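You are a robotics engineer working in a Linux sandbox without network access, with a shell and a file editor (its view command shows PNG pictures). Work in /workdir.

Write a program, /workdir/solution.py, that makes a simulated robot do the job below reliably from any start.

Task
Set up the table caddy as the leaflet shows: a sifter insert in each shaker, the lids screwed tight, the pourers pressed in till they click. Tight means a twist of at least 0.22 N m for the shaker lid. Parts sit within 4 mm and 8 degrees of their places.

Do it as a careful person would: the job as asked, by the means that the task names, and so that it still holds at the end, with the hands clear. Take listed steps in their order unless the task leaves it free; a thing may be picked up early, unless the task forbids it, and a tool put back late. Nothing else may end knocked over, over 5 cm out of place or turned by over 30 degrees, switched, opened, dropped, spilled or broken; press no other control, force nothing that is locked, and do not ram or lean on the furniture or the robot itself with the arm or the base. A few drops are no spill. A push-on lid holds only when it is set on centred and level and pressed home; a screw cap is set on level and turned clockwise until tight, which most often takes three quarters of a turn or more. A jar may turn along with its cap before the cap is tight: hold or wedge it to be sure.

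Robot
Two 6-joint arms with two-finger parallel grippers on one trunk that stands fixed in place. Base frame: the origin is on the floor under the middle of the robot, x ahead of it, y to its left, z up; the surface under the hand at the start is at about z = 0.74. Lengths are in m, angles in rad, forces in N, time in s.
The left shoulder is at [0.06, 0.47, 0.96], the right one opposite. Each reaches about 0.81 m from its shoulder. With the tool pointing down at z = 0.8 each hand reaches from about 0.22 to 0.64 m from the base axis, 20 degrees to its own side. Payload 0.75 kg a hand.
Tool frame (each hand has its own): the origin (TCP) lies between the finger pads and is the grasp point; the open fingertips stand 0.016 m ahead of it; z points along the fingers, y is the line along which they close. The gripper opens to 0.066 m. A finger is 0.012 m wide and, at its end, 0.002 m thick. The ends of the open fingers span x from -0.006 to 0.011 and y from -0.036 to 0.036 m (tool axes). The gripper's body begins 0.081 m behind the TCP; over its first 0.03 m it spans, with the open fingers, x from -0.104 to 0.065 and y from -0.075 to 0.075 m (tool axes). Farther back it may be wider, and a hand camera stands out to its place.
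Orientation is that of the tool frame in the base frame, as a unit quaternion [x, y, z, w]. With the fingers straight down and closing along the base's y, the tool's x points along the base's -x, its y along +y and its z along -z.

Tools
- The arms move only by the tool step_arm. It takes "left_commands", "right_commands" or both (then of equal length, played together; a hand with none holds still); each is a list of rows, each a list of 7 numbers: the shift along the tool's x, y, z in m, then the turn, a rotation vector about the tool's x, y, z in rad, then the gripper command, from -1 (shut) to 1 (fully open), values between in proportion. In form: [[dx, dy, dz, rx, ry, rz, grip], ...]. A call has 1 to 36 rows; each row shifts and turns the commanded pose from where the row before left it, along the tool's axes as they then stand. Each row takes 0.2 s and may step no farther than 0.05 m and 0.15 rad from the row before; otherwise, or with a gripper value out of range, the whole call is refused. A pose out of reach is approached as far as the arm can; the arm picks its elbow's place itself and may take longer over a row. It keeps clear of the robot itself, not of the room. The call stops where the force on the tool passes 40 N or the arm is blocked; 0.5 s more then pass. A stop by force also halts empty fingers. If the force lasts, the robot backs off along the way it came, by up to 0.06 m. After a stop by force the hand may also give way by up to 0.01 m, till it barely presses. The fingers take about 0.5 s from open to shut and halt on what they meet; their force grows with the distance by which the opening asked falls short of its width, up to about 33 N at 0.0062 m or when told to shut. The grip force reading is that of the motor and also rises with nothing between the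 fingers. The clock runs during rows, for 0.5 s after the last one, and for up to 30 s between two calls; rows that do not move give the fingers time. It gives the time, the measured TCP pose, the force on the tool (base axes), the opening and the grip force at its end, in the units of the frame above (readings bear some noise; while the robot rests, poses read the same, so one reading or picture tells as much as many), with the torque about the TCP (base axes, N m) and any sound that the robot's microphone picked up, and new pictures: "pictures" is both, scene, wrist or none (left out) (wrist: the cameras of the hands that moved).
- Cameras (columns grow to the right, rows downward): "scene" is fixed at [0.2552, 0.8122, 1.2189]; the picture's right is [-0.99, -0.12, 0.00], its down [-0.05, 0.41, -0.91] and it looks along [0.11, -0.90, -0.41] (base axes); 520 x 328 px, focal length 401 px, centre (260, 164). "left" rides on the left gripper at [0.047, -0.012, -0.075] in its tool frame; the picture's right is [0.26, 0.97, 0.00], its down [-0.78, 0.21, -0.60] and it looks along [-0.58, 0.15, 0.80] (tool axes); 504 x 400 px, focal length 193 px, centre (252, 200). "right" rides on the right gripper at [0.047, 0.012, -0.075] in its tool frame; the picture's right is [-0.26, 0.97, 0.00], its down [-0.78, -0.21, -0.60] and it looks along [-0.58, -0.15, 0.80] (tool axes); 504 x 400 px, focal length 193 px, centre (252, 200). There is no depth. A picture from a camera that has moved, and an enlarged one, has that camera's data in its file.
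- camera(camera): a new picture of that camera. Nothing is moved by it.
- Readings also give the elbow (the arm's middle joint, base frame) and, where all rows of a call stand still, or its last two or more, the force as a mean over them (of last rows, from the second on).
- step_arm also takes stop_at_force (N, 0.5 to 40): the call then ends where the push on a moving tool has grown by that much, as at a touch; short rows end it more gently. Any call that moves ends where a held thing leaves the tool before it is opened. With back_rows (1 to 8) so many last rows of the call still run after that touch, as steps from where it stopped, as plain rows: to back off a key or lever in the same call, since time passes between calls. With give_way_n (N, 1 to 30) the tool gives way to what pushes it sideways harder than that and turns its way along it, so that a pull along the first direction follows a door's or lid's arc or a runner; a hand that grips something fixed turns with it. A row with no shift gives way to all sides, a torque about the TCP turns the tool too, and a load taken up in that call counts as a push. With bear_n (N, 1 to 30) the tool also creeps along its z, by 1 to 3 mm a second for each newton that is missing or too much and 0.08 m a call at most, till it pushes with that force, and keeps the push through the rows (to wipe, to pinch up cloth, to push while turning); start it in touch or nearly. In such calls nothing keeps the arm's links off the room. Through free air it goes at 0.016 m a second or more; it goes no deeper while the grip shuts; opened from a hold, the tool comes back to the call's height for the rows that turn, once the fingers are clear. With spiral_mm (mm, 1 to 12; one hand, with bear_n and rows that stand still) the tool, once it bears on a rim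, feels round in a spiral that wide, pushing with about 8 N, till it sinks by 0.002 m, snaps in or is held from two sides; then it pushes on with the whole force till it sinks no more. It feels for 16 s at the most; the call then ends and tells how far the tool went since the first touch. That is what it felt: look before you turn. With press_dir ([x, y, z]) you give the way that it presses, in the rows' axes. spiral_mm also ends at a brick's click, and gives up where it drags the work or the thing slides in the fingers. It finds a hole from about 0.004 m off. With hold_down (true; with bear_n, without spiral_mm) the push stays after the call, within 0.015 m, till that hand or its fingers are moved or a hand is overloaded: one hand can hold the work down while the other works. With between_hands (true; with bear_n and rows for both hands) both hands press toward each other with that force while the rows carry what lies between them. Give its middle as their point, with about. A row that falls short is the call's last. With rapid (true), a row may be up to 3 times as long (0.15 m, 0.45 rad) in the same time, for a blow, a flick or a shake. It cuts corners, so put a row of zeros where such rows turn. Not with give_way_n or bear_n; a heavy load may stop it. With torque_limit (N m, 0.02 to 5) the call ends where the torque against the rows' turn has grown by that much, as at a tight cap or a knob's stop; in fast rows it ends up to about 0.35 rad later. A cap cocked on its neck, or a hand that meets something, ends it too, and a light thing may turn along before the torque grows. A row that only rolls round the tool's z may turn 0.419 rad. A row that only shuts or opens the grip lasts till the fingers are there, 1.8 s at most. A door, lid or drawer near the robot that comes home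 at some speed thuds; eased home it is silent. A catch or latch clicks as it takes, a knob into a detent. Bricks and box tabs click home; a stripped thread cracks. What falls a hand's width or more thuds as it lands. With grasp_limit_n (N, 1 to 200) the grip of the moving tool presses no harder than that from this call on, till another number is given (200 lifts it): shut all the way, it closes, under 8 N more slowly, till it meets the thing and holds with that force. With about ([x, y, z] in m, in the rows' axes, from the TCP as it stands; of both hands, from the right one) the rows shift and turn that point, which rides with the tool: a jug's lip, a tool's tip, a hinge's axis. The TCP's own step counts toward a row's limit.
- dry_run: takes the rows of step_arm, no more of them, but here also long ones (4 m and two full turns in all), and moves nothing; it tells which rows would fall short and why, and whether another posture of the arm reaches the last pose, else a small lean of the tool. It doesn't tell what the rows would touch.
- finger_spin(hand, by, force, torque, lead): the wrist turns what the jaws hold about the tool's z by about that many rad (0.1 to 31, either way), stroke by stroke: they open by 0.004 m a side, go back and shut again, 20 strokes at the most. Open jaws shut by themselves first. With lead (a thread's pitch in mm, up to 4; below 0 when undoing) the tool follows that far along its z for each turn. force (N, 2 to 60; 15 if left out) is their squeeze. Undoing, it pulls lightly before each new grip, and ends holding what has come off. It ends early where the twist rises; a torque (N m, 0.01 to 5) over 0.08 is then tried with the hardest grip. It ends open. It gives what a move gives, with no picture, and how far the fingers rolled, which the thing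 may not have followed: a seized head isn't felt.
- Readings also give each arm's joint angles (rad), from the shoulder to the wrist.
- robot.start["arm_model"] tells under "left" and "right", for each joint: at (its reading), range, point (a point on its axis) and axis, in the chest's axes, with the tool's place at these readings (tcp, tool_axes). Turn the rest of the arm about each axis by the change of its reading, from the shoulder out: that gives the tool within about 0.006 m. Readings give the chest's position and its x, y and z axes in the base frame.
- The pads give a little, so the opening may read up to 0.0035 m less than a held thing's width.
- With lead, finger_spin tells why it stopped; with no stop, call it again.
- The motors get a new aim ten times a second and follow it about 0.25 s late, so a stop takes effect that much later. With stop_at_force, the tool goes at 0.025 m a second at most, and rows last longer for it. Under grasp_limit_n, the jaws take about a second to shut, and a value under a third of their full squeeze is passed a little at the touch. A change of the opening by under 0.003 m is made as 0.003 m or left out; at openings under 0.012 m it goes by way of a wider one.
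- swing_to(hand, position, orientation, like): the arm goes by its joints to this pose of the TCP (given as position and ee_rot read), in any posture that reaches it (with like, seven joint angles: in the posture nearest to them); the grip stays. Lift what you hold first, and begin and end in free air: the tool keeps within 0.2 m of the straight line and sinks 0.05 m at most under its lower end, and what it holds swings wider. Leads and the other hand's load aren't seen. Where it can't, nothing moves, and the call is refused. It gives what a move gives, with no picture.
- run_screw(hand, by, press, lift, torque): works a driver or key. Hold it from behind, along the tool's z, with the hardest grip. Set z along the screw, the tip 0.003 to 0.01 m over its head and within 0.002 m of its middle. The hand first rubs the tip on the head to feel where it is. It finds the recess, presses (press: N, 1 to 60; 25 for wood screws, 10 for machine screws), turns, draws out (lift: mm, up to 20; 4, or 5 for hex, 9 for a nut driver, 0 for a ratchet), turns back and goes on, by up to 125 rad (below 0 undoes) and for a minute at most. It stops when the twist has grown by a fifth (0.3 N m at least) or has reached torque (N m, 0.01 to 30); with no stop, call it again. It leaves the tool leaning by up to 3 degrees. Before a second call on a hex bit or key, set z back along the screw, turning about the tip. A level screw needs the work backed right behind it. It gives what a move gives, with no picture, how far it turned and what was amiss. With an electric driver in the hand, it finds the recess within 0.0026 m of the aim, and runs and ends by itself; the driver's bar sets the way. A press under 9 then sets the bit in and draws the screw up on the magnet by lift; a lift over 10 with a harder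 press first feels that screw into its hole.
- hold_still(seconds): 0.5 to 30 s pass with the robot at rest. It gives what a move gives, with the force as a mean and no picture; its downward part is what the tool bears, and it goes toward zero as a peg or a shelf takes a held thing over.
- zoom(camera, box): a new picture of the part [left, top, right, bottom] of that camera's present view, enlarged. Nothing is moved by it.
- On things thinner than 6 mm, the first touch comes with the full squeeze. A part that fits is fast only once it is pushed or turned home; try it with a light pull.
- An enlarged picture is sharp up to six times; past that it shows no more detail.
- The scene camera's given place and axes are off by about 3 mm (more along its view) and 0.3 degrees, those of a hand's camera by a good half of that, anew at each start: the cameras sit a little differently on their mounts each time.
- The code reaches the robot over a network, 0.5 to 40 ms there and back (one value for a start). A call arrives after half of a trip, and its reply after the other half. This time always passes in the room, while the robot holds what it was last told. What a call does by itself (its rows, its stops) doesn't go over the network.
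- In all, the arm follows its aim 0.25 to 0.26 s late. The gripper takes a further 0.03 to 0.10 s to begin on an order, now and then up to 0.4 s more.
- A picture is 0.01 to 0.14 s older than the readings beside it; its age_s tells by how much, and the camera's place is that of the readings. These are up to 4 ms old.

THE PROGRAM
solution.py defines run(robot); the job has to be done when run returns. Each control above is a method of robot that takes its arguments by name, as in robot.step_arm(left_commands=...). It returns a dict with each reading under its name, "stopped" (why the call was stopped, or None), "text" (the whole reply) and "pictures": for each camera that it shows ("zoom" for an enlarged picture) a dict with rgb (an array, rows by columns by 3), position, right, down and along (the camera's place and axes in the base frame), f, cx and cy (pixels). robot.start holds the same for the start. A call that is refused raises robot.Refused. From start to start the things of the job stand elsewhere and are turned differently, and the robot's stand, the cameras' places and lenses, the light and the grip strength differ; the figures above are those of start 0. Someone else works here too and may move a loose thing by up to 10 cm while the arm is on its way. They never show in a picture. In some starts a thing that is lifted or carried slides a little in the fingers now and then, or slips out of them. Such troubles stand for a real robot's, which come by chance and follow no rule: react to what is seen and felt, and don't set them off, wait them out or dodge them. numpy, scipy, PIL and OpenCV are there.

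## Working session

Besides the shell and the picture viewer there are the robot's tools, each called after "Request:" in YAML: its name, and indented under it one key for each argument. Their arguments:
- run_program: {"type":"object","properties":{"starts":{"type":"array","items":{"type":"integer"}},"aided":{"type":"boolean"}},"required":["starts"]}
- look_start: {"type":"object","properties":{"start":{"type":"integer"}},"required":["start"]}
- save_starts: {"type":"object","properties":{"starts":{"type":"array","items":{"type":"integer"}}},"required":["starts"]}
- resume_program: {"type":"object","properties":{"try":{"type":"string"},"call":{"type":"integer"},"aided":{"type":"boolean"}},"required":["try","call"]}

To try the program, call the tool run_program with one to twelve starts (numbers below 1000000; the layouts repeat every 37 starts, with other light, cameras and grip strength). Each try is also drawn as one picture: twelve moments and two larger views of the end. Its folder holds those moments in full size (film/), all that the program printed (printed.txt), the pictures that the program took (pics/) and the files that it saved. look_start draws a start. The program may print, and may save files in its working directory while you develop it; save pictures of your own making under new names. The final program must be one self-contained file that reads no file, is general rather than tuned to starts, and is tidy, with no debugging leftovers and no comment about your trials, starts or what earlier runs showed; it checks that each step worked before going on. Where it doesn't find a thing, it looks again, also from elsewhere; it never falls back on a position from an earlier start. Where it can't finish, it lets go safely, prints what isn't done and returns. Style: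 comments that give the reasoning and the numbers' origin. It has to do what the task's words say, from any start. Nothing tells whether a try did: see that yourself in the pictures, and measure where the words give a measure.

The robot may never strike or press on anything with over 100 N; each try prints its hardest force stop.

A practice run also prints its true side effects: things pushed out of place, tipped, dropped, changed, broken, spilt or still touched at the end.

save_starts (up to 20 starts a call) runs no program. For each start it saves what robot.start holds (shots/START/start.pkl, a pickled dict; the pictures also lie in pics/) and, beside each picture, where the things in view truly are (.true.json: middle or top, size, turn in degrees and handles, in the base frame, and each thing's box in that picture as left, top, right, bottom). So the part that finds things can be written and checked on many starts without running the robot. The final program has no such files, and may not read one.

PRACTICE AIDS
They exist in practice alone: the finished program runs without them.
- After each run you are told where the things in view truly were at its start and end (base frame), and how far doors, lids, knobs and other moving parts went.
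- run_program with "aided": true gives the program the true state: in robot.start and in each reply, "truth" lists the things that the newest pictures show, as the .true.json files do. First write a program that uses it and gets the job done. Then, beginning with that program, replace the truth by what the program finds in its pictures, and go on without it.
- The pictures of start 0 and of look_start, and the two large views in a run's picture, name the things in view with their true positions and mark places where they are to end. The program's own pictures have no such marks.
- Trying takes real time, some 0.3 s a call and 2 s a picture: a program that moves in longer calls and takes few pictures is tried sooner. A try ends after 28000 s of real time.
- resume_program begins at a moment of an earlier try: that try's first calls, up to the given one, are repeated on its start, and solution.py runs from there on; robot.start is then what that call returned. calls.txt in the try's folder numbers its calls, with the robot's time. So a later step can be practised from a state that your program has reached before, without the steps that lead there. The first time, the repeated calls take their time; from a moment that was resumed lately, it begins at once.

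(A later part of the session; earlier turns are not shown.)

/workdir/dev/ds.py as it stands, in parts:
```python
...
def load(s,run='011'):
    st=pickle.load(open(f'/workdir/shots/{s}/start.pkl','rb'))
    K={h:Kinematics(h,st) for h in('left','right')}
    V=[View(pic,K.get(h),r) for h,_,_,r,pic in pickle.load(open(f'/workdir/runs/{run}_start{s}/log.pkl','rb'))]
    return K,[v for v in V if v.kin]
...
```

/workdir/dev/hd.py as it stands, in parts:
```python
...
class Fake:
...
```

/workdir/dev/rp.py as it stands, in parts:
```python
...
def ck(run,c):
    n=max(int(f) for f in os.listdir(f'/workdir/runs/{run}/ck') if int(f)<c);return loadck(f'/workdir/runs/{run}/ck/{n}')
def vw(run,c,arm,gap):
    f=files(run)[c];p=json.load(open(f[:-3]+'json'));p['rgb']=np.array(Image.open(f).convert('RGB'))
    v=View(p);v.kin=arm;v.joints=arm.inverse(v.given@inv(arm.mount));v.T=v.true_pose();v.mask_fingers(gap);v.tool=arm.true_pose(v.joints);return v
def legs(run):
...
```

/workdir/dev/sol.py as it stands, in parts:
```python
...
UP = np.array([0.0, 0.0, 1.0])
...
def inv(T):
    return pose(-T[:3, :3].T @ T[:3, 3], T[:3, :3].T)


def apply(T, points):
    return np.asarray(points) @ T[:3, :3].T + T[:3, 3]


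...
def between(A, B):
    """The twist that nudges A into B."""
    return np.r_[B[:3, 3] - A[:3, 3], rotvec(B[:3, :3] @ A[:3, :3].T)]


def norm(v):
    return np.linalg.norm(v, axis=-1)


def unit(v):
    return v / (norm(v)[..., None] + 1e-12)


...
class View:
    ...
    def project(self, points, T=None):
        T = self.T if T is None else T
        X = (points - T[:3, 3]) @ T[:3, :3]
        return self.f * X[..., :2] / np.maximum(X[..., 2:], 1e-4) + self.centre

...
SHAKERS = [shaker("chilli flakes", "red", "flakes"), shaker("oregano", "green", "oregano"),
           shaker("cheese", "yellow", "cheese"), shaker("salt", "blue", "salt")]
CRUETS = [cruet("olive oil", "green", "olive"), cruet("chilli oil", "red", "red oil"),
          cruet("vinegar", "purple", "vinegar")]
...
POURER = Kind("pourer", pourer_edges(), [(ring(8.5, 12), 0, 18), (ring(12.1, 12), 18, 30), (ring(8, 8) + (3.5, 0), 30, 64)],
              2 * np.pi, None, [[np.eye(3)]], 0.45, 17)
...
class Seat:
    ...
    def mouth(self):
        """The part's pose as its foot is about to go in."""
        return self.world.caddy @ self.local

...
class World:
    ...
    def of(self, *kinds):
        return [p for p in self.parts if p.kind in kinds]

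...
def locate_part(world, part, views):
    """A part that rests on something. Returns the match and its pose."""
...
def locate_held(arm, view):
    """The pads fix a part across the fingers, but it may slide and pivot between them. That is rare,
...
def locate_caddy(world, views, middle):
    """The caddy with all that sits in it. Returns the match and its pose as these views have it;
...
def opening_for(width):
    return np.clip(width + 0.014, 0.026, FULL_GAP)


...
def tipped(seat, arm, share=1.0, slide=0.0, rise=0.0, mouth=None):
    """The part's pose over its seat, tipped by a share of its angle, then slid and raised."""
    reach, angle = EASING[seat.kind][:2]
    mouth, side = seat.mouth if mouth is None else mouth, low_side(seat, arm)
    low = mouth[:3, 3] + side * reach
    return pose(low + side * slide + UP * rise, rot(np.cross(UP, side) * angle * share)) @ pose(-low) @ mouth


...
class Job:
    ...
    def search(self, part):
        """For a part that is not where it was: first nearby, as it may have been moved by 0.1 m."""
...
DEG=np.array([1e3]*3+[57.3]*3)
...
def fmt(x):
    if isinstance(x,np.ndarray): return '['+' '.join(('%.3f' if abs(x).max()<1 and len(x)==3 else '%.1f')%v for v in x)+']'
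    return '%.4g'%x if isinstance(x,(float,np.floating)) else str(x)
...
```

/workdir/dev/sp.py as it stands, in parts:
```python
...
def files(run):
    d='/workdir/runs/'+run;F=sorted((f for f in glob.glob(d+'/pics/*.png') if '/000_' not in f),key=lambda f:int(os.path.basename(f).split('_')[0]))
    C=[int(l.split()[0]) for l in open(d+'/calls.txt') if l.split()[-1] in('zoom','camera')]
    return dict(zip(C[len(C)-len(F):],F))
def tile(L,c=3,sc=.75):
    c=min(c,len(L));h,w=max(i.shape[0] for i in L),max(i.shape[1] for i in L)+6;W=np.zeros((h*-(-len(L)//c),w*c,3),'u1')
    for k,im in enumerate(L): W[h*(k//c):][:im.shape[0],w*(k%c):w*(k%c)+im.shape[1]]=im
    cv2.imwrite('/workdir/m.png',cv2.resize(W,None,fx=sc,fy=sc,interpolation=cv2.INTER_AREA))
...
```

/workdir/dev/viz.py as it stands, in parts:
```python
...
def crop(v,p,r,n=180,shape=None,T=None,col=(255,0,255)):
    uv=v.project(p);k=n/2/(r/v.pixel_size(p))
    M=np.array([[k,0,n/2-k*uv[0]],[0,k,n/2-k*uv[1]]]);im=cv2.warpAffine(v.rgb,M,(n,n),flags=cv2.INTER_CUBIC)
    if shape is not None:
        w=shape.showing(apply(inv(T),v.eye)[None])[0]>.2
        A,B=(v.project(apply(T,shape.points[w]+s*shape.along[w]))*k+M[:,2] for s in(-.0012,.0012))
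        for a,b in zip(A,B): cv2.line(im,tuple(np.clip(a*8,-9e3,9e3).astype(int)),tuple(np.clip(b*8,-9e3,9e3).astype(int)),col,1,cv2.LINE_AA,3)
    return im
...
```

```bash
cd /workdir; cat src/30_*.py src/50_*.py
```

```text
# ---------------------------------------------------------------- pictures

def camera_pose(picture):
    u, _, v = np.linalg.svd(np.array([picture["right"], picture["down"], picture["along"]]).T)
    return pose(picture["position"], u @ v)


# The corners of one finger in tool axes, y counted from its pad, as the hand cameras show it.
FINGER = np.array([[x * s, y, z] for s in (1, -1) for x, y, z in
                   [(0.007, 0, 0.016), (0.007, 0.004, 0.016), (0.018, 0.002, -0.056),
                    (0.016, 0.036, -0.05)]])


FINGER_MOUNT = np.array([[x * s, y, z] for s in (1, -1) for x, y, z in
                         [(0.019, 0.003, -0.056), (0.019, 0.003, -0.07), (0.02, 0.018, -0.047),
                          (0.02, 0.05, -0.047), (0.02, 0.05, -0.07)]])


def sample(image, uv, nearest=False):
    """The image's values at pixel places (..., 2); zero outside."""
    n = uv.size // 2
    flat = np.zeros((-(-max(n, 1) // 1024) * 1024, 2), np.float32)  # remap wants short rows
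    flat[:n] = uv.reshape(-1, 2)
    out = cv2.remap(image, flat.reshape(-1, 1024, 2), None,
                    cv2.INTER_NEAREST if nearest else cv2.INTER_LINEAR)
    return out.reshape(len(flat), -1)[:n].reshape(uv.shape[:-1] + image.shape[2:])


def tones(rgb):
    """Red over green, green over blue and lightness, all as logarithms: a surface keeps the
    first two, and a step keeps all three, in bright and in dim light."""
    c = np.log(rgb.astype(np.float32) + 8)
    return c @ np.array([[1, 0, 1 / 3], [-1, 1, 1 / 3], [0, -1, 1 / 3]], np.float32)


def colour_cast(pictures):
    """Most of the room is grey, so the commonest colour in a camera's pictures is its cast."""
    c = np.vstack([tones(cv2.blur(rgb, (5, 5))[::4, ::4]).reshape(-1, 3) for rgb in pictures])
    c = c[(c[:, 2] > 4.2) & (c[:, 2] < 5.4), :2]
    cast = np.median(c, 0)
    for _ in range(5):
        cast = c[norm(c - cast) < 0.08].mean(0)
    return np.r_[cast, 0].astype(np.float32)


class View:
    """A picture with its camera. `free` is 0 where the camera's own fingers are."""

    def __init__(self, picture, kin=None, reply=None):
        self.rgb = cv2.GaussianBlur(np.asarray(picture["rgb"], np.uint8), (0, 0), 0.6)  # less grain
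        self.small = tones(cv2.pyrDown(cv2.pyrDown(self.rgb)))
        self.f = picture["f"]
        self.centre = np.array([picture["cx"], picture["cy"]]) - 0.5  # pixel middles are whole
        self.given = self.T = camera_pose(picture)
        self.kin = kin
        self.free = np.ones(self.rgb.shape[:2], np.uint8)
        if kin:
            self.joints = kin.read_joints(reply)
            self.T = self.true_pose()
            self.mask_fingers(reply[kin.name + "_finger_gap"])

    def copy(self):
        twin = copy.copy(self)
        twin.free = self.free.copy()
        return twin

    def true_pose(self, errors=None):
        return self.kin.correction(self.joints, errors) @ self.given @ self.kin.remount(errors)

    def mask_fingers(self, gap):
        camera = self.kin.mount @ self.kin.remount()
        for side in (1, -1):
            for part in (FINGER, FINGER_MOUNT):
                uv = self.project((part + [0, gap / 2, 0]) * [1, side, 1], camera)
                hull = cv2.convexHull(np.clip(uv, -3e4, 3e4).astype(np.int32))
                cv2.fillConvexPoly(self.free, hull, 0)
        margin = 2 * int(0.02 * self.f) + 1  # 2 mm at the fingertips, for the mount's error
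        self.free = cv2.erode(self.free, np.ones((margin, margin), np.uint8))

    @property
    def eye(self):
        return self.T[:3, 3]

    def project(self, points, T=None):
        T = self.T if T is None else T
        X = (points - T[:3, 3]) @ T[:3, :3]
        return self.f * X[..., :2] / np.maximum(X[..., 2:], 1e-4) + self.centre

    def rays(self, uv):
        xy = (np.asarray(uv, float) - self.centre) / self.f
        return np.concatenate([xy, np.ones_like(xy[..., :1])], -1) @ self.T[:3, :3].T

    def on_level(self, uv, z):
        d = self.rays(uv)
        return self.eye + d * (z - self.eye[2]) / np.minimum(d[..., 2:], -1e-3)

    def sees(self, points):
        return sample(self.free, self.project(points), True) > 0

    def pixel_size(self, point):
        return max((point - self.eye) @ self.T[:3, 2], 0.02) / self.f

    def colours(self, uv):
        return tones(sample(self.rgb, uv)) - self.kin.cast

    def snap(self, points, outward, along, reach, tone=0, towards=None):
        """Looks for each model edge within `reach` pixels across it.

        tone tells whether its inside is darker (-1) or lighter (1); or `towards` is the way
        that the colour steps going outward. With neither, any step counts.
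        Returns the pixels found, the edges' normals there and the steps' strengths."""
        uv = self.project(points)
        t = unit(self.project(points + 1e-3 * along) - uv)
        n = np.stack([t[:, 1], -t[:, 0]], 1)
        n *= np.sign(((self.project(points + 1e-3 * outward) - uv) * n).sum(1))[:, None]
        pitch = max(0.5, reach / 10)
        s = span(reach + 3 * pitch, pitch)
        line = uv[:, None] + n[:, None] * s[:, None]
        rgb = sum(np.float32(sample(self.rgb, line + k * pitch * t[:, None])) for k in (-2, 0, 2)) / 3
        d, plain = (c[:, 4:] + c[:, 3:-1] - c[:, 1:-3] - c[:, :-4] for c in (tones(rgb), rgb))
        if towards is None:
            tone = np.reshape(tone, (-1, 1))
            step = (norm(d[..., :2]) + np.where(tone, -tone * d[..., 2], abs(d[..., 2]))) / 2
        else:
            step = d @ towards / 2
        s = s[2:-2]
        k = (step * np.exp(-0.5 * (s / reach) ** 2))[:, 1:-1].argmax(1) + 1
        strength = step[np.arange(len(k)), k]
        # Logarithms draw a blurred edge towards its dark side, so the plain values place it.
        plain = (plain * plain[np.arange(len(k)), k][:, None]).sum(-1)
        k = np.where(abs(s - s[k][:, None]) < 1.2 + pitch, plain, -1)[:, 1:-1].argmax(1) + 1
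        a, b, c = (plain[np.arange(len(k)), k + j] for j in (-1, 0, 1))
        offset = s[k] + pitch * np.clip((a - c) / np.minimum(2 * (a - 2 * b + c), -1e-6), -1, 1)
        clear = sample(self.free, line[:, ::3], True).min(1) > 0
        return uv + n * offset[:, None], n, strength * clear


def sharpest(views, points, count):
    """For each view and point: whether it is among the few that show the point largest."""
    size = np.array([v.sees(points) * v.f / norm(points - v.eye) for v in views])
    limit = np.sort(size, 0)[-min(count, len(views))]
    return (size >= np.maximum(limit, 0.3 * size.max(0))) & (size > 0)
# ---------------------------------------------------------------- the parts' shapes
# A shape is a list of short edge pieces. Its frame lies in the middle of its foot, z up.
# Measures are in mm here, taken from close pictures of the parts.

def ring(radius, count=20):
    a = np.arange(count) * 2 * np.pi / count
    return np.c_[np.cos(a), np.sin(a)] * radius * 2 / (1 + np.cos(np.pi / count))


def square(half, corner):
    """A square with rounded corners."""
    return np.array([(half - corner) * np.sqrt(2) * compass((k + 0.5) * np.pi / 2)[:2]
                     + corner * compass((k + j / 2) * np.pi / 2)[:2] for k in range(4) for j in range(3)])


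def edge(a, b, normal, outward, paint, weight, beyond=None):
    """Pieces of about 9 mm. A face's edge shows while the face does; the edge between two
    faces of a round wall (`beyond` is the second) shows where it is the wall's outline."""
    count = max(1, int(round(norm(b - a) / 9)))
    return [(a + (b - a) * (k + 0.5) / count, unit(b - a), normal, outward,
             np.zeros(3) if beyond is None else beyond, paint, weight * norm(b - a) / count)
            for k in range(count)]


def face(corners, paint, weight=1.0, hole=False):
    """A flat face or a mark on one; its corners go anticlockwise seen from outside."""
    corners = np.array(corners, float)
    following = np.roll(corners, -1, 0)
    normal = unit(np.cross(corners, following).sum(0))
    return sum((edge(a, b, normal, np.cross(unit(b - a), normal) * (-1 if hole else 1), paint, weight)
                for a, b in zip(corners, following)), [])


def level(outline, z):
    return np.c_[outline, np.full(len(outline), z)]


def wall(low, high, paint, weight=1.0, rims=(True, True)):
    """The wall between two outlines."""
    along = unit(np.roll(low, -1, 0) - low)
    normals = unit(np.cross(along, high - low))
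    pieces = []
    for k, n in enumerate(normals):
        j, rise = (k + 1) % len(low), np.cross(n, along[k])
        pieces += edge(low[k], high[k], n, unit(n + normals[k - 1]), paint, weight, normals[k - 1])
        if rims[0]:
            pieces += edge(low[k], low[j], n, -rise, paint, weight)
        if rims[1]:
            pieces += edge(high[k], high[j], n, rise, paint, weight)
    return pieces


def block(outline, z0, z1, paint, top=None, weight=1.0):
    low, high = level(outline, z0), level(outline, z1)
    return (wall(low, high, paint, weight, (True, False)) + face(high, top or paint, weight)
            + face(low[::-1], paint, weight))


def marks(left, right, low, high, distance, sides, paint, weight):
    """The same oblong mark on several upright sides, the first of them facing along y."""
    corners = np.array([[distance, left, low], [distance, right, low], [distance, right, high], [distance, left, high]])
    return sum((face(corners @ rot_z(np.pi / 2 + 2 * np.pi * k / sides).T, paint, weight) for k in range(sides)), [])


def tube(radius, z0, z1, paint, weight=1.0, rims=(False, False), count=20):
    return wall(level(ring(radius, count), z0), level(ring(radius, count), z1), paint, weight, rims)


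def disc(radius, z, paint, weight=1.0, hole=False, at=(0, 0), count=20):
    return face(level(ring(radius, count) + at, z), paint, weight, hole)


def skyline(radius, z, paint, weight=1.0):
    """The top rim of a round wall, where it is the part's outline."""
    corners = level(ring(radius), z)
    return sum((edge(a, b, n, unit(n + UP), paint, weight, UP) for a, b in zip(corners, np.roll(corners, -1, 0))
                for n in [np.cross(unit(b - a), UP)]), [])


def bottle_edges(label, contents, label_z, inner, filled, neck_z, height, neck, bore):
    return (marks(-15.3, 15.3, label_z - 8.1, label_z + 8.1, 22.6, 4, label, 2.0)
            + block(square(inner, 3.5), 3, filled, contents, weight=0.7)
            + tube(neck, neck_z, height, "glass", 0.3)
            + disc(neck, height, "glass", 0.3) + disc(bore, height, "glass", 0.3, True))


def insert_edges():
    return (tube(18, 7, 12.2, "white", 0.3, (True, False)) + disc(18.2, 12.5, "white", 0.5) + skyline(18.1, 12.6, "white")
            + disc(2.4, 12.5, "black", 4.0, count=6)
            + tube(14.7, 0, 3, "white", 0.4, (True, False)) + face(level(ring(15), 0)[::-1], "white", 0.5))


def lid_edges():
    return (tube(22.5, 0.5, 19, "black", 1.0, (True, False)) + disc(22.3, 19.6, "lid top")
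            + face(level(ring(22.5), 0.5)[::-1], "black"))


def pot_edges():
    return (tube(15, 0, 42.5, "mirror", 0.5, (True, False)) + disc(14.8, 43, "steel")
            + face(level(ring(14.8), 0)[::-1], "mirror")
            + tube(11, 46, 61, "picks", 1.0, (True, True), 12))


SHEET = np.array([(28, 1), (-28, 1), (-28, -1), (28, -1)])


def card_edges():
    """The sheet above its holder, its red band, and the stem and the bar of its number."""
    return (wall(level(SHEET, 15), level(SHEET, 100), "mirror", 0.7, (False, False)) + face(level(SHEET, 100), "paper", 0.5)
            + marks(-28, 28, 93.2, 100, 1, 2, "red", 1.0)
            + marks(3.3, 11.5, 29.5, 72, 1, 2, "red", 1.0) + marks(-15.5, 15.5, 37, 43.5, 1, 2, "red", 1.0))


def pourer_edges():
    """Its spout bends towards x."""
    knee, tip = level(ring(3.3, 8), 47), level(ring(2.5, 8) + (8.5, 0), 62.5)
    return (tube(12.3, 18.4, 26.5, "black", 1.0, (True, False)) + disc(12, 27.5, "black")
            + disc(7.8, 30.2, "steel", count=12)
            + wall(level(ring(4.3, 8), 33), knee, "mirror", 0.5, (False, False))
            + wall(knee, tip, "mirror", 0.5, (False, False)) + face(tip, "mirror"))


def caddy_edges():
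    """The rim of its top and of each pocket."""
    def oblong(x, y, length, width):
        return level((np.array([(-1, -1), (1, -1), (1, 1), (-1, 1)]) * (length / 2, width / 2) + (x, y)) * 1000, 0)
    return face(oblong(0, 0, *CADDY_SIZE), "rim", 0.5) + sum((face(oblong(*p), "wood", hole=True) for p in PLACES.values()), [])


def on_leaflet(left, right, low, high):
    """An oblong on the leaflet, which leans back by 30 degrees; x points away from its reader."""
    return np.array([(v / 2, -u, v * 0.866) for u, v in [(left, low), (right, low), (right, high), (left, high)]])


def leaflet_edges():
    """The sheet, and its dark plan of the caddy."""
    return face(on_leaflet(-212, 212, 3, 303), "paper", 0.3)[::3] + face(on_leaflet(38, 162, 15, 83), "brown")[::2]


# Each paint as close pictures show it: its hue in degrees (the heading of the first two
# `tones`), how widely that strays, the least and the most saturation, and whether it is darker
# (-1) or lighter (1) than what lies beside it. Glare pales a colour and the board tinges it.
PAINTS = {
    "red": (19, 0.2, 0.3, 3, -1), "flakes": (48, 0.25, 0.15, 3, 0), "red oil": (25, 0.3, 0.08, 3, 0),
    "green": (110, 0.16, 0.25, 3, -1), "oregano": (101, 0.16, 0.1, 3, 0), "olive": (90, 0.1, 0.08, 3, 0),
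    "yellow": (77, 0.1, 0.42, 3, -1), "cheese": (80, 0.16, 0.06, 0.5, 0),
    "blue": (228, 0.16, 0.12, 3, -1), "salt": (76, 0.16, -0.15, 0.17, 0),
    "purple": (-27, 0.3, 0.12, 3, -1), "vinegar": (70, 0.16, -0.1, 0.4, 0),
    "white": (76, 0.16, -0.15, 0.16, 1), "black": (76, 0.16, -0.15, 0.6, -1),
    "lid top": (76, 0.16, -0.15, 0.17, 0), "steel": (70, 0.16, -0.15, 0.2, 1),
    "mirror": (70, 0.16, -0.15, 0.7, 0), "picks": (66, 0.1, 0.1, 0.7, 0),
    "paper": (65, 0.16, -0.15, 0.25, 0), "glass": (90, 0.16, -0.3, 0.6, 0),
    "brown": (42, 0.25, 0.05, 3, -1), "wood": (42, 0.25, 0.05, 3, 1), "rim": (42, 0.25, 0.05, 3, 0),
}


def paint_table(paints):
    hue, *rest = np.float32([PAINTS[p] for p in paints]).T
    return np.array([np.cos(np.radians(hue)), np.sin(np.radians(hue)), *rest])


def likeness(colours, c, s, strays, least, most):
    """From 0 to 1: how well colours match a paint, whose hue has this cosine and sine."""
    along = colours[..., 0] * c + colours[..., 1] * s
    across = (colours[..., 1] * c - colours[..., 0] * s) / (0.035 + strays * abs(along))
    return np.clip(np.minimum(along - least, most - along) * 10 + 0.5, 0, 1) * np.exp(-0.5 * across ** 2)


class Shape:
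    def __init__(self, pieces):
        points, along, normal, outward, beyond, paints, weight = zip(*pieces)
        self.along, self.normal, self.outward, self.beyond = np.float32([along, normal, outward, beyond])
        self.points, self.weight = np.float32(points) / 1000, np.float32(weight) / 1000
        self.paints = np.array(paints)
        self.looks, self.tone = np.split(paint_table(paints), [5])
        self.tone = self.tone[0]
        self.outline = self.beyond.any(1)
        self.middle = (self.points.min(0) + self.points.max(0)) / 2

    def squeezed(self, way, share):
        twin = copy.copy(self)
        twin.points = np.float32(self.points - np.outer(self.points @ way, way) * (1 - share))
        return twin

    def showing(self, eyes):
        """How plainly each piece shows from these places (n, 3) in the shape's frame."""
        facing = eyes @ self.normal.T - (self.points * self.normal).sum(1)
        turns_away = facing * (eyes @ self.beyond.T - (self.points * self.beyond).sum(1)) < 0
        facing /= norm(eyes - self.middle)[:, None]
        return np.where(self.outline, turns_away, np.clip((facing - 0.1) * 2.5, 0, 1))

    def evidence(self, view, poses, straddle):
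        """For each pose, the summed match of the pieces that show, and their summed weight.

        A piece matches where its paint lies `straddle` m inside it and another colour outside."""
        local = np.float32(inv(view.T)) @ poses
        weight = self.showing(-np.einsum("kji,kj->ki", local[:, :3, :3], local[:, :3, 3])) * self.weight
        shown = np.flatnonzero(weight)
        k, n = np.divmod(shown, len(self.weight))
        ends = []  # pixels as complex numbers
        for s in (0, straddle):
            points = np.vstack([(self.points + np.float32(s) * self.outward).T, np.ones_like(self.weight)])
            x, y, z = ((local[:, axis] @ points).take(shown) for axis in range(3))
            ends.append((x + 1j * y) * (np.float32(view.f) / np.maximum(z, 1e-4)) + complex(*view.centre))
        across = ends[1] - ends[0]
        across *= np.maximum(1.7 / (abs(across) + 1e-6), 1)  # a picture blurs an edge over 3 pixels
        sides = [uv.view(np.float32).reshape(-1, 2) for uv in (ends[0] - across, ends[0] + across)]
        weight = weight.take(shown) * sample(view.free, sides[0], True) * sample(view.free, sides[1], True)
        inside, outside = map(view.colours, sides)
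        step, tone = inside - outside, self.tone[n]
        contrast = np.hypot(step[:, 0], step[:, 1]) + np.where(tone, tone * step[:, 2], abs(step[:, 2]))
        match = likeness(inside, *self.looks.take(n, 1)) * np.clip(contrast * 4 - 0.15, 0, 1)
        return np.bincount(k, weight * match, len(poses)), np.bincount(k, weight, len(poses))

    def match(self, views, poses, straddle, count=8):
        """From 0 to 1: how well the sharpest few views show this shape at each pose."""
        middles, poses = poses[:, :3, :3] @ self.middle + poses[:, :3, 3], np.float32(poses)
        cells, cell_of = np.unique(np.round(middles / 0.015) @ [1, 1j, 1e-3], return_index=True, return_inverse=True)[1:]
        best = sharpest(views, middles[cells], count)
        good, seen = np.zeros(len(poses)), np.full(len(poses), 0.15 * self.weight.sum())
        batch = 200000 // len(self.weight)
        for view, chosen in zip(views, best):
            used = np.flatnonzero(chosen[cell_of])
            for k in range(0, len(used), batch):
                some = used[k:k + batch]
                a, b = self.evidence(view, poses[some], straddle)
                good[some] += a
                seen[some] += b
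        return good / seen

    def snap(self, view, T, reach):
        """Finds the pieces within `reach` m. Returns them, their pixels, normals and the pixels' size."""
        size, R = view.pixel_size(apply(T, self.middle)), T[:3, :3].T
        n = (self.showing(apply(inv(T), view.eye)[None])[0] > 0.3) & view.sees(apply(T, self.points))
        n &= self.paints != "picks"  # they have no sharp outline
        if reach > 0.0015:
            n &= self.paints != "glass"  # too faint to be told from other edges nearby
        if not n.any():
            return np.zeros((0, 3)), np.zeros((0, 2)), np.zeros((0, 2)), size
        uv, normal, strength = view.snap(apply(T, self.points[n]), self.outward[n] @ R, self.along[n] @ R,
                                         max(reach / size, 1.5), self.tone[n])
        ok = strength > 0.04
        return self.points[n][ok], uv[ok], normal[ok], size

    def fit(self, views, T, sigma, reaches=(0.003, 0.002, 0.001)):
        return fit_edges([(self, T, v) for v in views], apply(T, self.middle), sigma, reaches) @ T


def fit_edges(members, middle, sigma, reaches=(0.003, 0.002, 0.001), x=np.zeros(6)):
    """The one move that lays the edges of all members (shape, pose, view) on their pictures'.

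    sigma tells how far they may shift and turn about `middle`; reaches, how far to look in each round."""
    def move(x):
        return nudged(pose(middle), x) @ pose(-middle)

    def residual(x):
        M = move(x)
        return np.concatenate([((v.project(apply(M @ T, p)) - uv) * normal).sum(1) * size
                               for (_, T, v), (p, uv, normal, size) in zip(members, edges)])

    for reach in reaches:
        edges = [shape.snap(v, move(x) @ T, reach) for shape, T, v in members]
        x = robust_fit(residual, sigma, reach / 2, x)[0]
    return move(x)
```

```bash
cd /workdir; cat dev/dev.py; cat dev/hd.py | head -40; for s in 135 142 145; do echo == $s; n=$(grep -n "the pourer does not go in" runs/042_start$s/log.txt | head -1 | cut -d: -f1); head -n $n runs/042_start$s/log.txt | tail -n 30 | grep -v " way \| ck " | cut -c1-130; done
```

```text
import pickle,os,sys,io,time,traceback,warnings
warnings.simplefilter('ignore');cv2.setNumThreads(1)
DEG=np.array([1e3]*3+[57.3]*3)
class Spy:
    def __init__(s,r,n=0): s.r,s.n,s.start,s.Refused,s.t,s.pics=r,n,r.start,r.Refused,0,0
    def __getattr__(s,k):
        def f(**a):
            s.n+=1;o=getattr(s.r,k)(**a);s.t=o.get('time',s.t);s.pics+=k in('camera','zoom')
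            if o.get('stopped') or o.get('heard'): note('!!',k,o.get('stopped'),o.get('heard'))
            return o
        return f
def fmt(x):
    if isinstance(x,np.ndarray): return '['+' '.join(('%.3f' if abs(x).max()<1 and len(x)==3 else '%.1f')%v for v in x)+']'
    return '%.4g'%x if isinstance(x,(float,np.floating)) else str(x)
def note(*a):
    if SPY: open('log.txt','a').write('%d %.0f '%(SPY.n,SPY.t)+' '.join(map(fmt,a))+'\n')
SPY=None
class Pk(pickle.Pickler):
    def persistent_id(s,o): return o.name if isinstance(o,Kind) else 'robot' if isinstance(o,Spy) else ('cls',o.__name__) if isinstance(o,type) and o.__name__ in('Job','Arm','World','Part','Seat') else None
class Up(pickle.Unpickler):
    def persistent_load(s,i): return SPY if i=='robot' else globals()[i[1]] if isinstance(i,tuple) else next(k for k in WANTED if k.name==i)
def checkpoint(job):
    if SPY:
        os.makedirs('ck',exist_ok=True);Pk(open('ck/%d'%SPY.n,'wb')).dump(job);note('ck cpu %.0f'%time.process_time())
def loadck(f): return Up(open(f,'rb')).load()
RESUME=None
def run(robot):
    global SPY
    SPY=Spy(robot)
    try:
        if RESUME: SPY.n=int(RESUME.split('/')[-1]);job=loadck('/workdir/runs/'+RESUME)
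        else: job=Job(SPY)
        job.work()
    except Exception as e: print('EXC',repr(e),[(f.name,f.lineno) for f in traceback.extract_tb(e.__traceback__)][1:][-5:]);note('EXC',traceback.format_exc())
    print('t %.0f cpu %.0f'%(SPY.t,time.process_time()),sum('TROUBLE' in l for l in open('log.txt')),'troubles')
from rp import *
import glob
class Fake:
    def __init__(s,v,kind,hold,gap,w): s.pose,s.hold,s.load,s.gap,s.width=v.tool,hold,Part(kind,np.eye(4)),gap,w
def helds(pat,first=True,kinds=None):
    for d in sorted(sum((glob.glob('/workdir/runs/'+p+'_*') for p in pat.split(',')),[])):
        run=os.path.basename(d);job=ck(run,300 if '037' in run or '039' in run else 200)
        for leg in legs(run):
            if kinds and leg['kind'].name not in kinds: continue
            ev=[e for e in leg['ev'] if e[1]=='held' and 'wide' not in e[2]]
            for c,_,l in ev[:1 if first else 3]:
                arm=[a for a in job.arms if a.name==leg['arm']][0];gap=float(l.split()[-1])
                if gap<.0004: continue
                yaw=np.pi/4 if abs(leg['w']-.0566)<1e-3 else 0
                yield dict(run=run,c=c,kind=leg['kind'],v=vw(run,c,arm,gap),hold=grasp(leg['z'],yaw,leg['lean']),gap=gap,w=leg['w'],leg=leg,log=l,arm=arm,neck=leg['kind'].period==np.pi/2 and leg['w']<.04)
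def show(h,shape,hold,n=230,r=None):
    T=h['v'].tool@inv(hold);im=crop(h['v'],apply(T,h['kind'].middle),r or h['kind'].radius+.008,n,shape,T)[...,::-1].copy()
    cv2.putText(im,'%s:%d'%(h['run'].split('t')[-1],h['c']),(2,12),0,.4,(0,255,0),1);return im
if __name__=='__main__':
    L=[show(h,h['kind'].shape,h['hold'],190) for h in helds(sys.argv[1],True,sys.argv[2:])];print(len(L));tile(L[:42],7,.9)
== 135
1501 1854  in [0.8 0.3 -8.4] [-6.4, -8.4, 4.0]
1502 1854  in [0.8 -0.7 -16.0] [-11.5, -18.4, 2.1]
1506 1859 LEG pourer left 1.903 0.0242 0.024 0.6 [0.556 0.089 0.902] olive oil [0.556 0.089 0.866]
1510 1869 confirm pourer 0.6174 [-3.3 1.3 0.7 0.0 0.0 0.7]
1513 1871 confirm pourer 0.6465 [-0.0 0.3 -0.3 -0.0 0.0 0.3]
1515 1873 at [-0.3 0.6 -0.4 0.0 -0.1 -0.2]
1517 1875 grip 0.0236 0.0242 [1.3 -0.4 0.6 0.1 -0.2 0.1]
1522 1882 held 0.5075 [0.3 0.2 -0.3 0.6 -0.1 0.9] 0.0236
1524 1884 caddy 0.5154 [-0.0 2.0 0.2 -0.3 -0.4 0.7]
1526 1886  dip [-0.1 -0.8 1.7 0.0 -0.1 0.3] 1.51
1528 1889  up [1.1 -1.0 1.0]
1529 1890  in [1.2 -5.1 1.2] [-11.5, 6.9, 8.2]
1530 1892  wiggle [1.6 -1.5 1.4]
1534 1895 held 0.4644 [0.3 -0.4 -0.2 0.2 0.1 0.4] 0.0232
1536 1896 caddy 0.5506 [-1.7 0.2 0.5 -0.2 -0.6 0.2]
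1538 1899  dip [-0.3 -0.6 1.0 -0.2 -0.1 0.3] 1.315
1540 1902  up [2.0 0.2 0.6]
1541 1903  in [2.4 -2.7 1.2] [-11.2, 6.7, 7.4]
1542 1905  wiggle [2.5 -1.4 1.0]
1546 1908 held 0.4467 [-0.0 0.6 -0.1 0.2 -0.5 0.5] 0.0232
1548 1909 caddy 0.5515 [-0.8 0.4 0.6 -0.1 -0.7 0.0]
1550 1912  dip [-0.0 0.3 1.0 -0.1 0.1 0.1] 1.48
1552 1915  up [3.2 0.3 0.7]
1553 1916  in [3.3 -3.7 1.3] [-12.2, 6.9, 5.9]
1554 1918  wiggle [2.3 -0.8 1.1]
1554 1918 TROUBLE the pourer does not go in
== 142
1091 1455  press 16 [-0.1 -0.4 0.7 -0.0 -0.4 0.1] None
1097 1460 caddy 0.5623 [-0.4 -0.3 0.9 -0.6 0.0 -0.3]
1099 1461 SEATED pourer chilli oil 0.606 [-0.3 -2.3 2.6 5.0 -0.3 1.1]
1099 1461 LEG pourer right 3.075 0.0242 0.024 0.6 [0.375 -0.401 0.791] olive oil [0.508 -0.017 0.866]
1103 1466 confirm pourer 0.6686 [-1.2 -2.1 1.1 0.0 -0.0 1.2]
1106 1468 confirm pourer 0.6531 [-0.2 -0.5 0.2 0.0 0.0 0.1]
1108 1471 at [0.1 0.1 -0.6 0.2 -0.1 -0.0]
1110 1473 grip 0.016 0.0242 [-0.4 -0.3 0.2 0.1 0.1 -0.3]
1115 1480 held 0.4075 [0.5 0.2 -0.8 -0.9 -0.5 -1.0] 0.0234
1117 1482 caddy 0.4509 [0.5 1.3 -0.8 -0.4 -0.1 -1.3]
1119 1484  dip [0.8 1.9 2.8 0.3 -0.3 0.1] 2.208
1121 1487  up [2.3 2.1 2.4]
1122 1488  in [2.4 4.9 3.0] [-13.7, -10.6, 5.1]
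1123 1490  wiggle [2.6 5.8 2.9]
1127 1494 held 0.3914 [-0.5 0.3 0.1 -0.6 -0.2 -0.9] 0.0235
1129 1495 caddy 0.4852 [-0.3 0.3 0.2 0.1 -0.1 1.8]
1131 1497  dip [-0.4 1.0 2.4 0.3 0.1 0.1] 0.8874
1133 1500  up [2.4 1.0 1.6]
1134 1501  in [2.4 2.4 1.7] [-13.2, -11.2, 5.4]
1135 1503  wiggle [2.7 4.0 1.9]
1139 1506 held 0.3554 [-0.2 -0.3 -0.6 -0.1 -0.4 -0.4] 0.0235
1141 1508 caddy 0.4808 [0.3 0.9 -0.5 -0.1 0.3 0.7]
1143 1510  dip [2.1 0.1 3.3 0.3 -0.2 -0.1] 3.535
1145 1513  up [1.6 1.5 3.2]
1146 1514  in [2.8 3.8 3.5] [-14.2, -11.5, 7.5]
1147 1516  wiggle [2.6 5.0 3.6]
1147 1516 TROUBLE the pourer does not go in
== 145
1110 1420  press 16 [0.8 0.5 2.3 0.5 -0.3 -0.4] None
1116 1425 caddy 0.5699 [0.0 -0.8 1.6 0.1 -0.2 -0.1]
1118 1426 SEATED pourer vinegar 0.6713 [-0.2 -2.5 3.0 -0.7 -0.4 -4.6]
1118 1426 LEG pourer right 3.493 0.0242 0.024 0.6 [0.379 -0.301 0.791] chilli oil [0.506 0.016 0.866]
1121 1430 confirm pourer 0.5783 [-1.3 -2.7 0.8 0.0 -0.0 -3.4]
1124 1432 confirm pourer 0.6102 [-0.2 -0.1 -0.2 0.0 0.0 -0.6]
1126 1434 at [0.8 -1.6 0.2 0.3 -0.1 -0.0]
1128 1436 grip 0.0154 0.0242 [2.4 0.2 -0.9 -0.0 -0.5 -0.1]
1133 1442 held 0.4155 [0.9 0.7 -0.6 0.4 -0.3 0.0] 0.0232
1135 1443 caddy 0.5095 [-0.5 0.9 1.2 -0.1 -0.5 0.4]
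1137 1445  dip [-0.5 0.5 1.5 0.5 0.0 -0.2] 0.8099
1139 1448  up [-0.9 1.1 1.2]
1140 1449  in [-0.0 2.6 1.3] [2.3, 0.7, 11.0]
1141 1451  wiggle [0.1 3.4 1.3]
1145 1455 held 0.4124 [0.6 -0.2 -0.8 0.1 -0.3 0.0] 0.0232
1147 1456 caddy 0.5285 [-0.2 0.6 0.1 0.2 0.2 0.6]
1149 1458  dip [0.5 0.9 2.7 0.9 0.0 -0.1] 1.833
1151 1461  up [-1.5 1.1 2.8]
1152 1462  in [0.5 2.1 2.9] [7.2, 3.5, 14.7]
1153 1464  wiggle [0.4 2.5 2.9]
1157 1468 held 0.4051 [-0.4 0.3 -0.2 1.1 0.1 1.0] 0.0232
1159 1469 caddy 0.5244 [-0.1 -0.8 0.9 0.1 -0.0 -0.4]
1161 1471  dip [-1.6 0.8 2.4 0.9 0.5 -0.1] -0.5981
1163 1474  up [-1.6 0.2 2.4]
1164 1475  in [-0.3 0.1 2.4] [17.0, 12.8, 6.1]
1165 1477  wiggle [0.0 2.0 2.5]
1165 1477 TROUBLE the pourer does not go in
```

```bash
cd /workdir/dev; export OMP_NUM_THREADS=1 OPENBLAS_NUM_THREADS=1; cat > t40.py <<'E'
from hd import *
L=[]
for a in sys.argv[1:]:
    run,c=a.split(':');run='042_start'+run;c=int(c)
    leg=[l for l in legs(run) if l['c']<c][-1];job=ck(run,leg['c']+1);W=job.world;arm=[a for a in job.arms if a.name==leg['arm']][0]
    v=vw(run,c,arm,.0232);P=min(W.of(leg['kind']),key=lambda p:norm(p.middle-leg['p']))
    seat=[s for st in W.steps for s in st if s.kind is leg['kind'] and s.name==leg['seat']][0]
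    T=tipped(seat,arm,rise=.022);hold=inv(T)@v.tool
    vh=vw(run,c-2,arm,.0232);m,h2=locate_held(Fake(vh,POURER,hold,.0232,.0242),vh)
    P.pose=v.tool@inv(h2);P.seat=None
    m2,cad=locate_caddy(W,[v],seat.mouth[:3,3]);old=seat.mouth;W.caddy=cad
    cr=seat.below
    print(a,m,fmt(between(inv(hold),inv(h2))*DEG),m2,fmt(between(old,seat.mouth)*DEG),v.project(seat.mouth[:3,3]).round())
    mid=seat.mouth[:3,3]+UP*.008
    L+=[crop(v,mid,.03,380)[...,::-1],crop(v,mid,.03,380,cr.kind.shape,cr.pose)[...,::-1],crop(vh,apply(P.pose,UP*.025),.04,380,POURER.shape,vh.tool@inv(h2))[...,::-1]]
tile(L,3,.85)
E
python3 t40.py 145:1135 146:1234 142:1117 135:1524
```

```text
145:1135 0.2892127948381802 [-1.4 -0.1 -0.7 -0.5 0.1 -0.7] 0.5118780394593178 [-0.4 1.0 1.0 -0.1 -0.4 0.4] [242. 110.]
146:1234 0.3140161646136973 [0.6 -0.3 1.0 -1.1 -0.1 -1.0] 0.5266799521931093 [0.4 1.8 -0.1 -0.1 0.1 0.6] [242. 107.]
142:1117 0.4122933004981269 [1.0 -0.5 -0.1 -1.1 -0.5 -0.9] 0.4514823445511172 [0.4 1.3 -0.8 -0.4 -0.1 -1.3] [244. 103.]
135:1524 0.44271046876936426 [5.7 -0.4 2.1 -0.3 -2.4 -1.0] 0.508072306360297 [0.1 1.9 0.1 -0.3 -0.4 0.7] [256.  99.]
```

View /workdir/m.png

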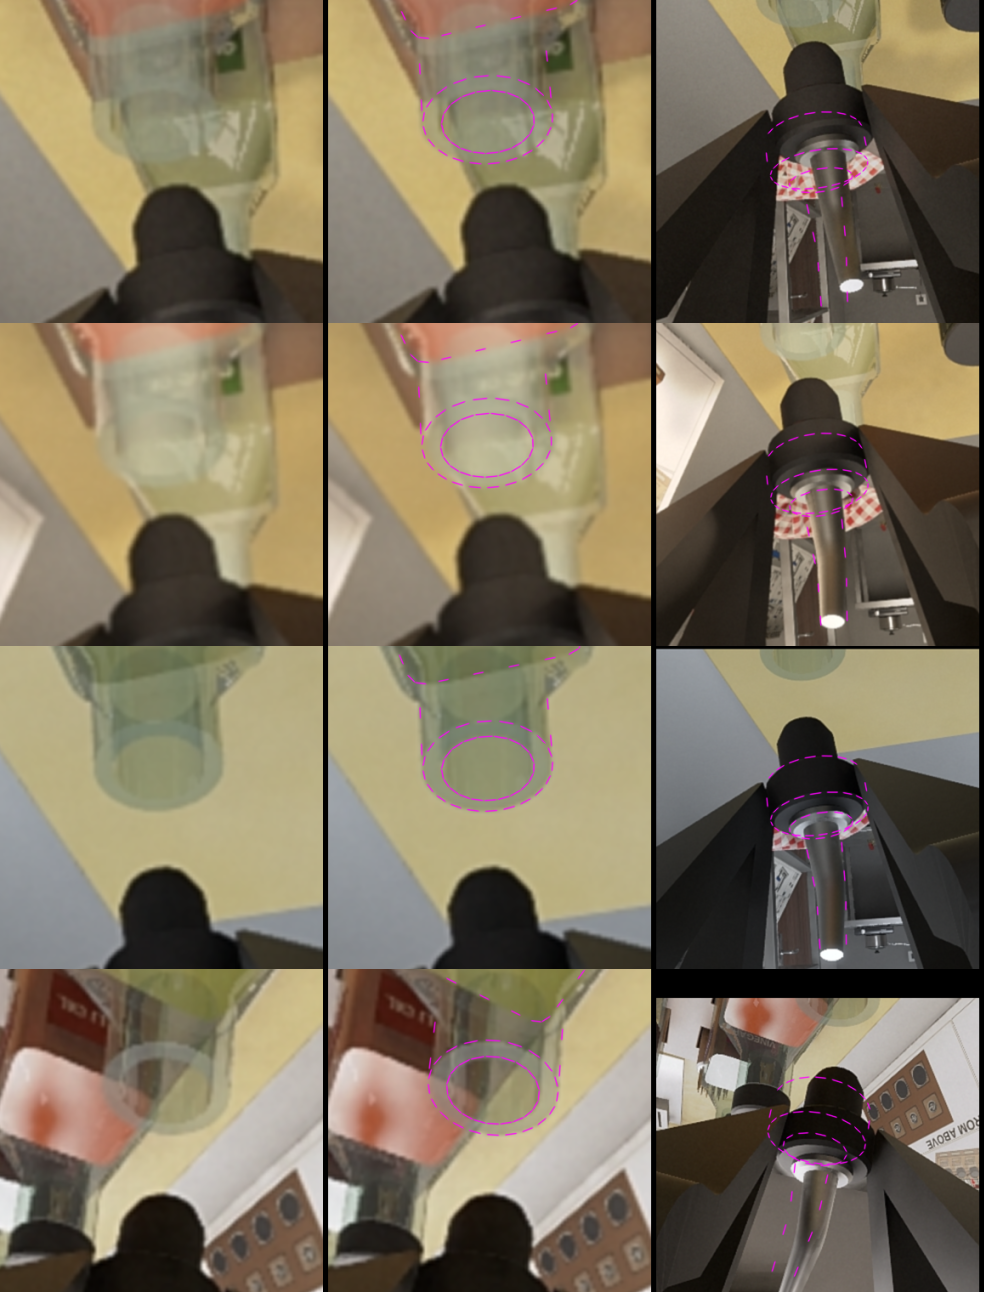

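```bash
cd /workdir/dev; export OMP_NUM_THREADS=1 OPENBLAS_NUM_THREADS=1; cat > t41.py <<'E'
from hd import *
import collections
D=collections.defaultdict(list)
for d in sorted(glob.glob('/workdir/runs/042_*')):
    run=os.path.basename(d);seen=set()
    for leg in legs(run):
        ev=[e for e in leg['ev'] if e[1]=='confirm'][:2]
        if len(ev)<2: continue
        def vec(e): return np.array(re.search(r'\[(.*?)\]',e[2]).group(1).split(),float)[:3]
        def frame(c,p):
            j=json.load(open(files(run)[c][:-3]+'json'));h=unit((p-np.array(j['position']))*[1,1,0]);return np.array([h,np.cross(UP,h),UP])
        n='shaker' if leg['kind'] in SHAKERS else 'cruet' if leg['kind'] in CRUETS else leg['kind'].name
        if .25<leg['lean']<.8 and leg['p'][2]<.85:
            F=frame(ev[0][0],leg['p']);D[n,'c1'].append(F@vec(ev[0]));D[n,'c2'].append(F@vec(ev[1]))
            for e in leg['ev']:
                if e[1]=='SEATED':D[n,'seated'].append(frame(e[0],np.array(re.findall(r'\[(.*?)\]',open(d+'/log.txt').read().split('\n%d '%leg['c'])[-1])[1].split(),float) if 0 else np.array(json.load(open(files(run)[e[0]][:-3]+'json'))['position'])+np.array(json.load(open(files(run)[e[0]][:-3]+'json'))['along'])*.1)@vec(e));break
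for k in sorted(D): a=np.array(D[k]);print(k,len(a),np.median(a,0).round(1),(1.48*np.median(abs(a-np.median(a,0)),0)).round(1))
E
python3 t41.py; grep -n "def pourer\|PLACES =" -A6 ../src/40_*.py | head -20
```

```text
('card', 'c1') 12 [-0.1  0.1  0.2] [0.2 0.5 0.4]
('card', 'c2') 12 [0. 0. 0.] [0.  0.1 0. ]
('card', 'seated') 12 [-0.   0.3 -0.3] [0.9 0.7 0.5]
('cruet', 'c1') 41 [ 0.9  0.2 -0.9] [1.3 0.7 1. ]
('cruet', 'c2') 41 [-0.1 -0.   0.1] [0.5 0.2 0.4]
('cruet', 'seated') 32 [ 0.6 -0.1  0. ] [0.9 0.3 1.1]
('insert', 'c1') 50 [-0.4  0.2 -0.4] [0.8 1.  0.5]
('insert', 'c2') 50 [ 0.2  0.  -0.3] [0.3 0.1 0.3]
('insert', 'seated') 42 [-0.8  0.1  1. ] [0.9 0.3 0.7]
('lid', 'c1') 45 [ 0.   0.2 -0.6] [0.9 1.1 0.6]
('lid', 'c2') 45 [ 0.2  0.  -0.1] [0.2 0.2 0.3]
('lid', 'seated') 43 [ 0.2  0.1 -0.7] [0.7 0.3 1. ]
('pourer', 'c1') 38 [-2.2  0.9  1.1] [0.8 1.  0.4]
('pourer', 'c2') 38 [-0.3  0.2  0.1] [0.5 0.2 0.6]
('pourer', 'seated') 27 [-2.3 -0.2  2.6] [0.5 0.2 0.4]
('shaker', 'c1') 60 [ 0.6  0.2 -1.2] [1.2 1.1 1.3]
('shaker', 'c2') 60 [ 0.3  0.  -0.2] [0.6 0.2 0.6]
('shaker', 'seated') 42 [ 1.1  0.  -1.4] [1.1 0.3 0.9]
('toothpicks', 'c1') 4 [-0.4 -0.1 -0.1] [0.9 0.7 0.1]
('toothpicks', 'c2') 4 [-0.  -0.1 -0.2] [0.2 0.2 0.2]
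('toothpicks', 'seated') 2 [ 0.8 -1.2  1. ] [0.2 0.5 0.1]
7:PLACES = {
8-    "chilli flakes": (-0.105, -0.042, 0.0465, 0.0465), "oregano": (-0.035, -0.042, 0.0465, 0.0465),
9-    "cheese": (0.035, -0.042, 0.0465, 0.0465), "salt": (0.105, -0.042, 0.0465, 0.0465),
10-    "olive oil": (-0.105, 0.030, 0.0465, 0.0465), "chilli oil": (-0.035, 0.030, 0.0465, 0.0465),
11-    "vinegar": (0.035, 0.030, 0.0465, 0.0465), "toothpicks": (0.105, 0.020, 0.031, 0.031),
12-    "card": (0.105, 0.0645, 0.0575, 0.0035),
13-}
```

```bash
cd /workdir/dev; export OMP_NUM_THREADS=1 OPENBLAS_NUM_THREADS=1; cat ../src/10_*.py | sed -n 1,114p | grep -n "^def " ; grep -n "def robust_fit" -A22 ../src/10_*.py; cat > t42.py <<'E'
from hd import *
import pickle
I=[]
for d in sorted(glob.glob('/workdir/runs/042_*')):
    run=os.path.basename(d)
    for leg in legs(run):
        ev=[e for e in leg['ev'] if e[1]=='confirm'][:2]
        if leg['kind'] is not POURER or len(ev)<2 or leg['p'][2]>.85: continue
        if min(float(e[2].split()[4]) for e in ev)<.52: continue
        job=ck(run,leg['c']+1);W=job.world;arm=[a for a in job.arms if a.name==leg['arm']][0]
        P=min(W.of(POURER),key=lambda p:norm(p.middle-leg['p']))
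        if getattr(P,'match',0)<.4 or P.failed: continue
        V=[vw(run,e[0],arm,opening_for(.0242)) for e in ev]
        m,T=locate_part(W,P,V)
        I.append((run,leg['c'],leg['lean'],P.pose,T,V))
print(len(I));pickle.dump([(r,c,l,a,b,[(v.rgb,v.f,v.centre,v.T,v.free) for v in V]) for r,c,l,a,b,V in I],open('pourers.pkl','wb'))
L=[]
for r,c,l,a,b,V in I[:40:7]:
    L.append(crop(V[1],apply(b,UP*.036),.036,440,POURER.shape,b)[...,::-1])
tile(L,3,1)
E
python3 t42.py
```

```text
17:def rot_about(axis, a):
30:def rot(vector):
34:def rotvec(R):
38:def pose(p=(0, 0, 0), R=None):
44:def inv(T):
48:def apply(T, points):
52:def shifted(T, by):
56:def nudged(T, twist):
61:def between(A, B):
66:def norm(v):
70:def unit(v):
74:def wrap(a, period=2 * np.pi):
78:def heading(v):
82:def compass(a):
86:def tool_axes(yaw, lean=0.0, towards=0.0):
91:def grid(*axes):
95:def span(half, step):
101:def robust_fit(residual, sigma, scale, x=None, rounds=4):
101:def robust_fit(residual, sigma, scale, x=None, rounds=4):
102-    """Gauss-Newton with Cauchy weights; the unknowns are held near zero by their sigma.
103-
104-    Returns the unknowns, the last residuals and the unknowns' covariance."""
105-    sigma = np.asarray(sigma, float)
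106-    u = np.zeros(len(sigma)) if x is None else x / sigma
107-    r = residual(u * sigma)
108-    J = np.array([(residual((u + 1e-3 * e) * sigma) - r) / 1e-3 for e in np.eye(len(u))]).T
109-    for _ in range(rounds):
110-        w = 1 / (scale ** 2 + r ** 2)
111-        H = (J.T * w) @ J + np.eye(len(u))
112-        u = u - np.linalg.solve(H, J.T @ (w * r) + u)
113-        r = residual(u * sigma)
114-    return u * sigma, r, np.linalg.inv(H) * np.outer(sigma, sigma)
38
```

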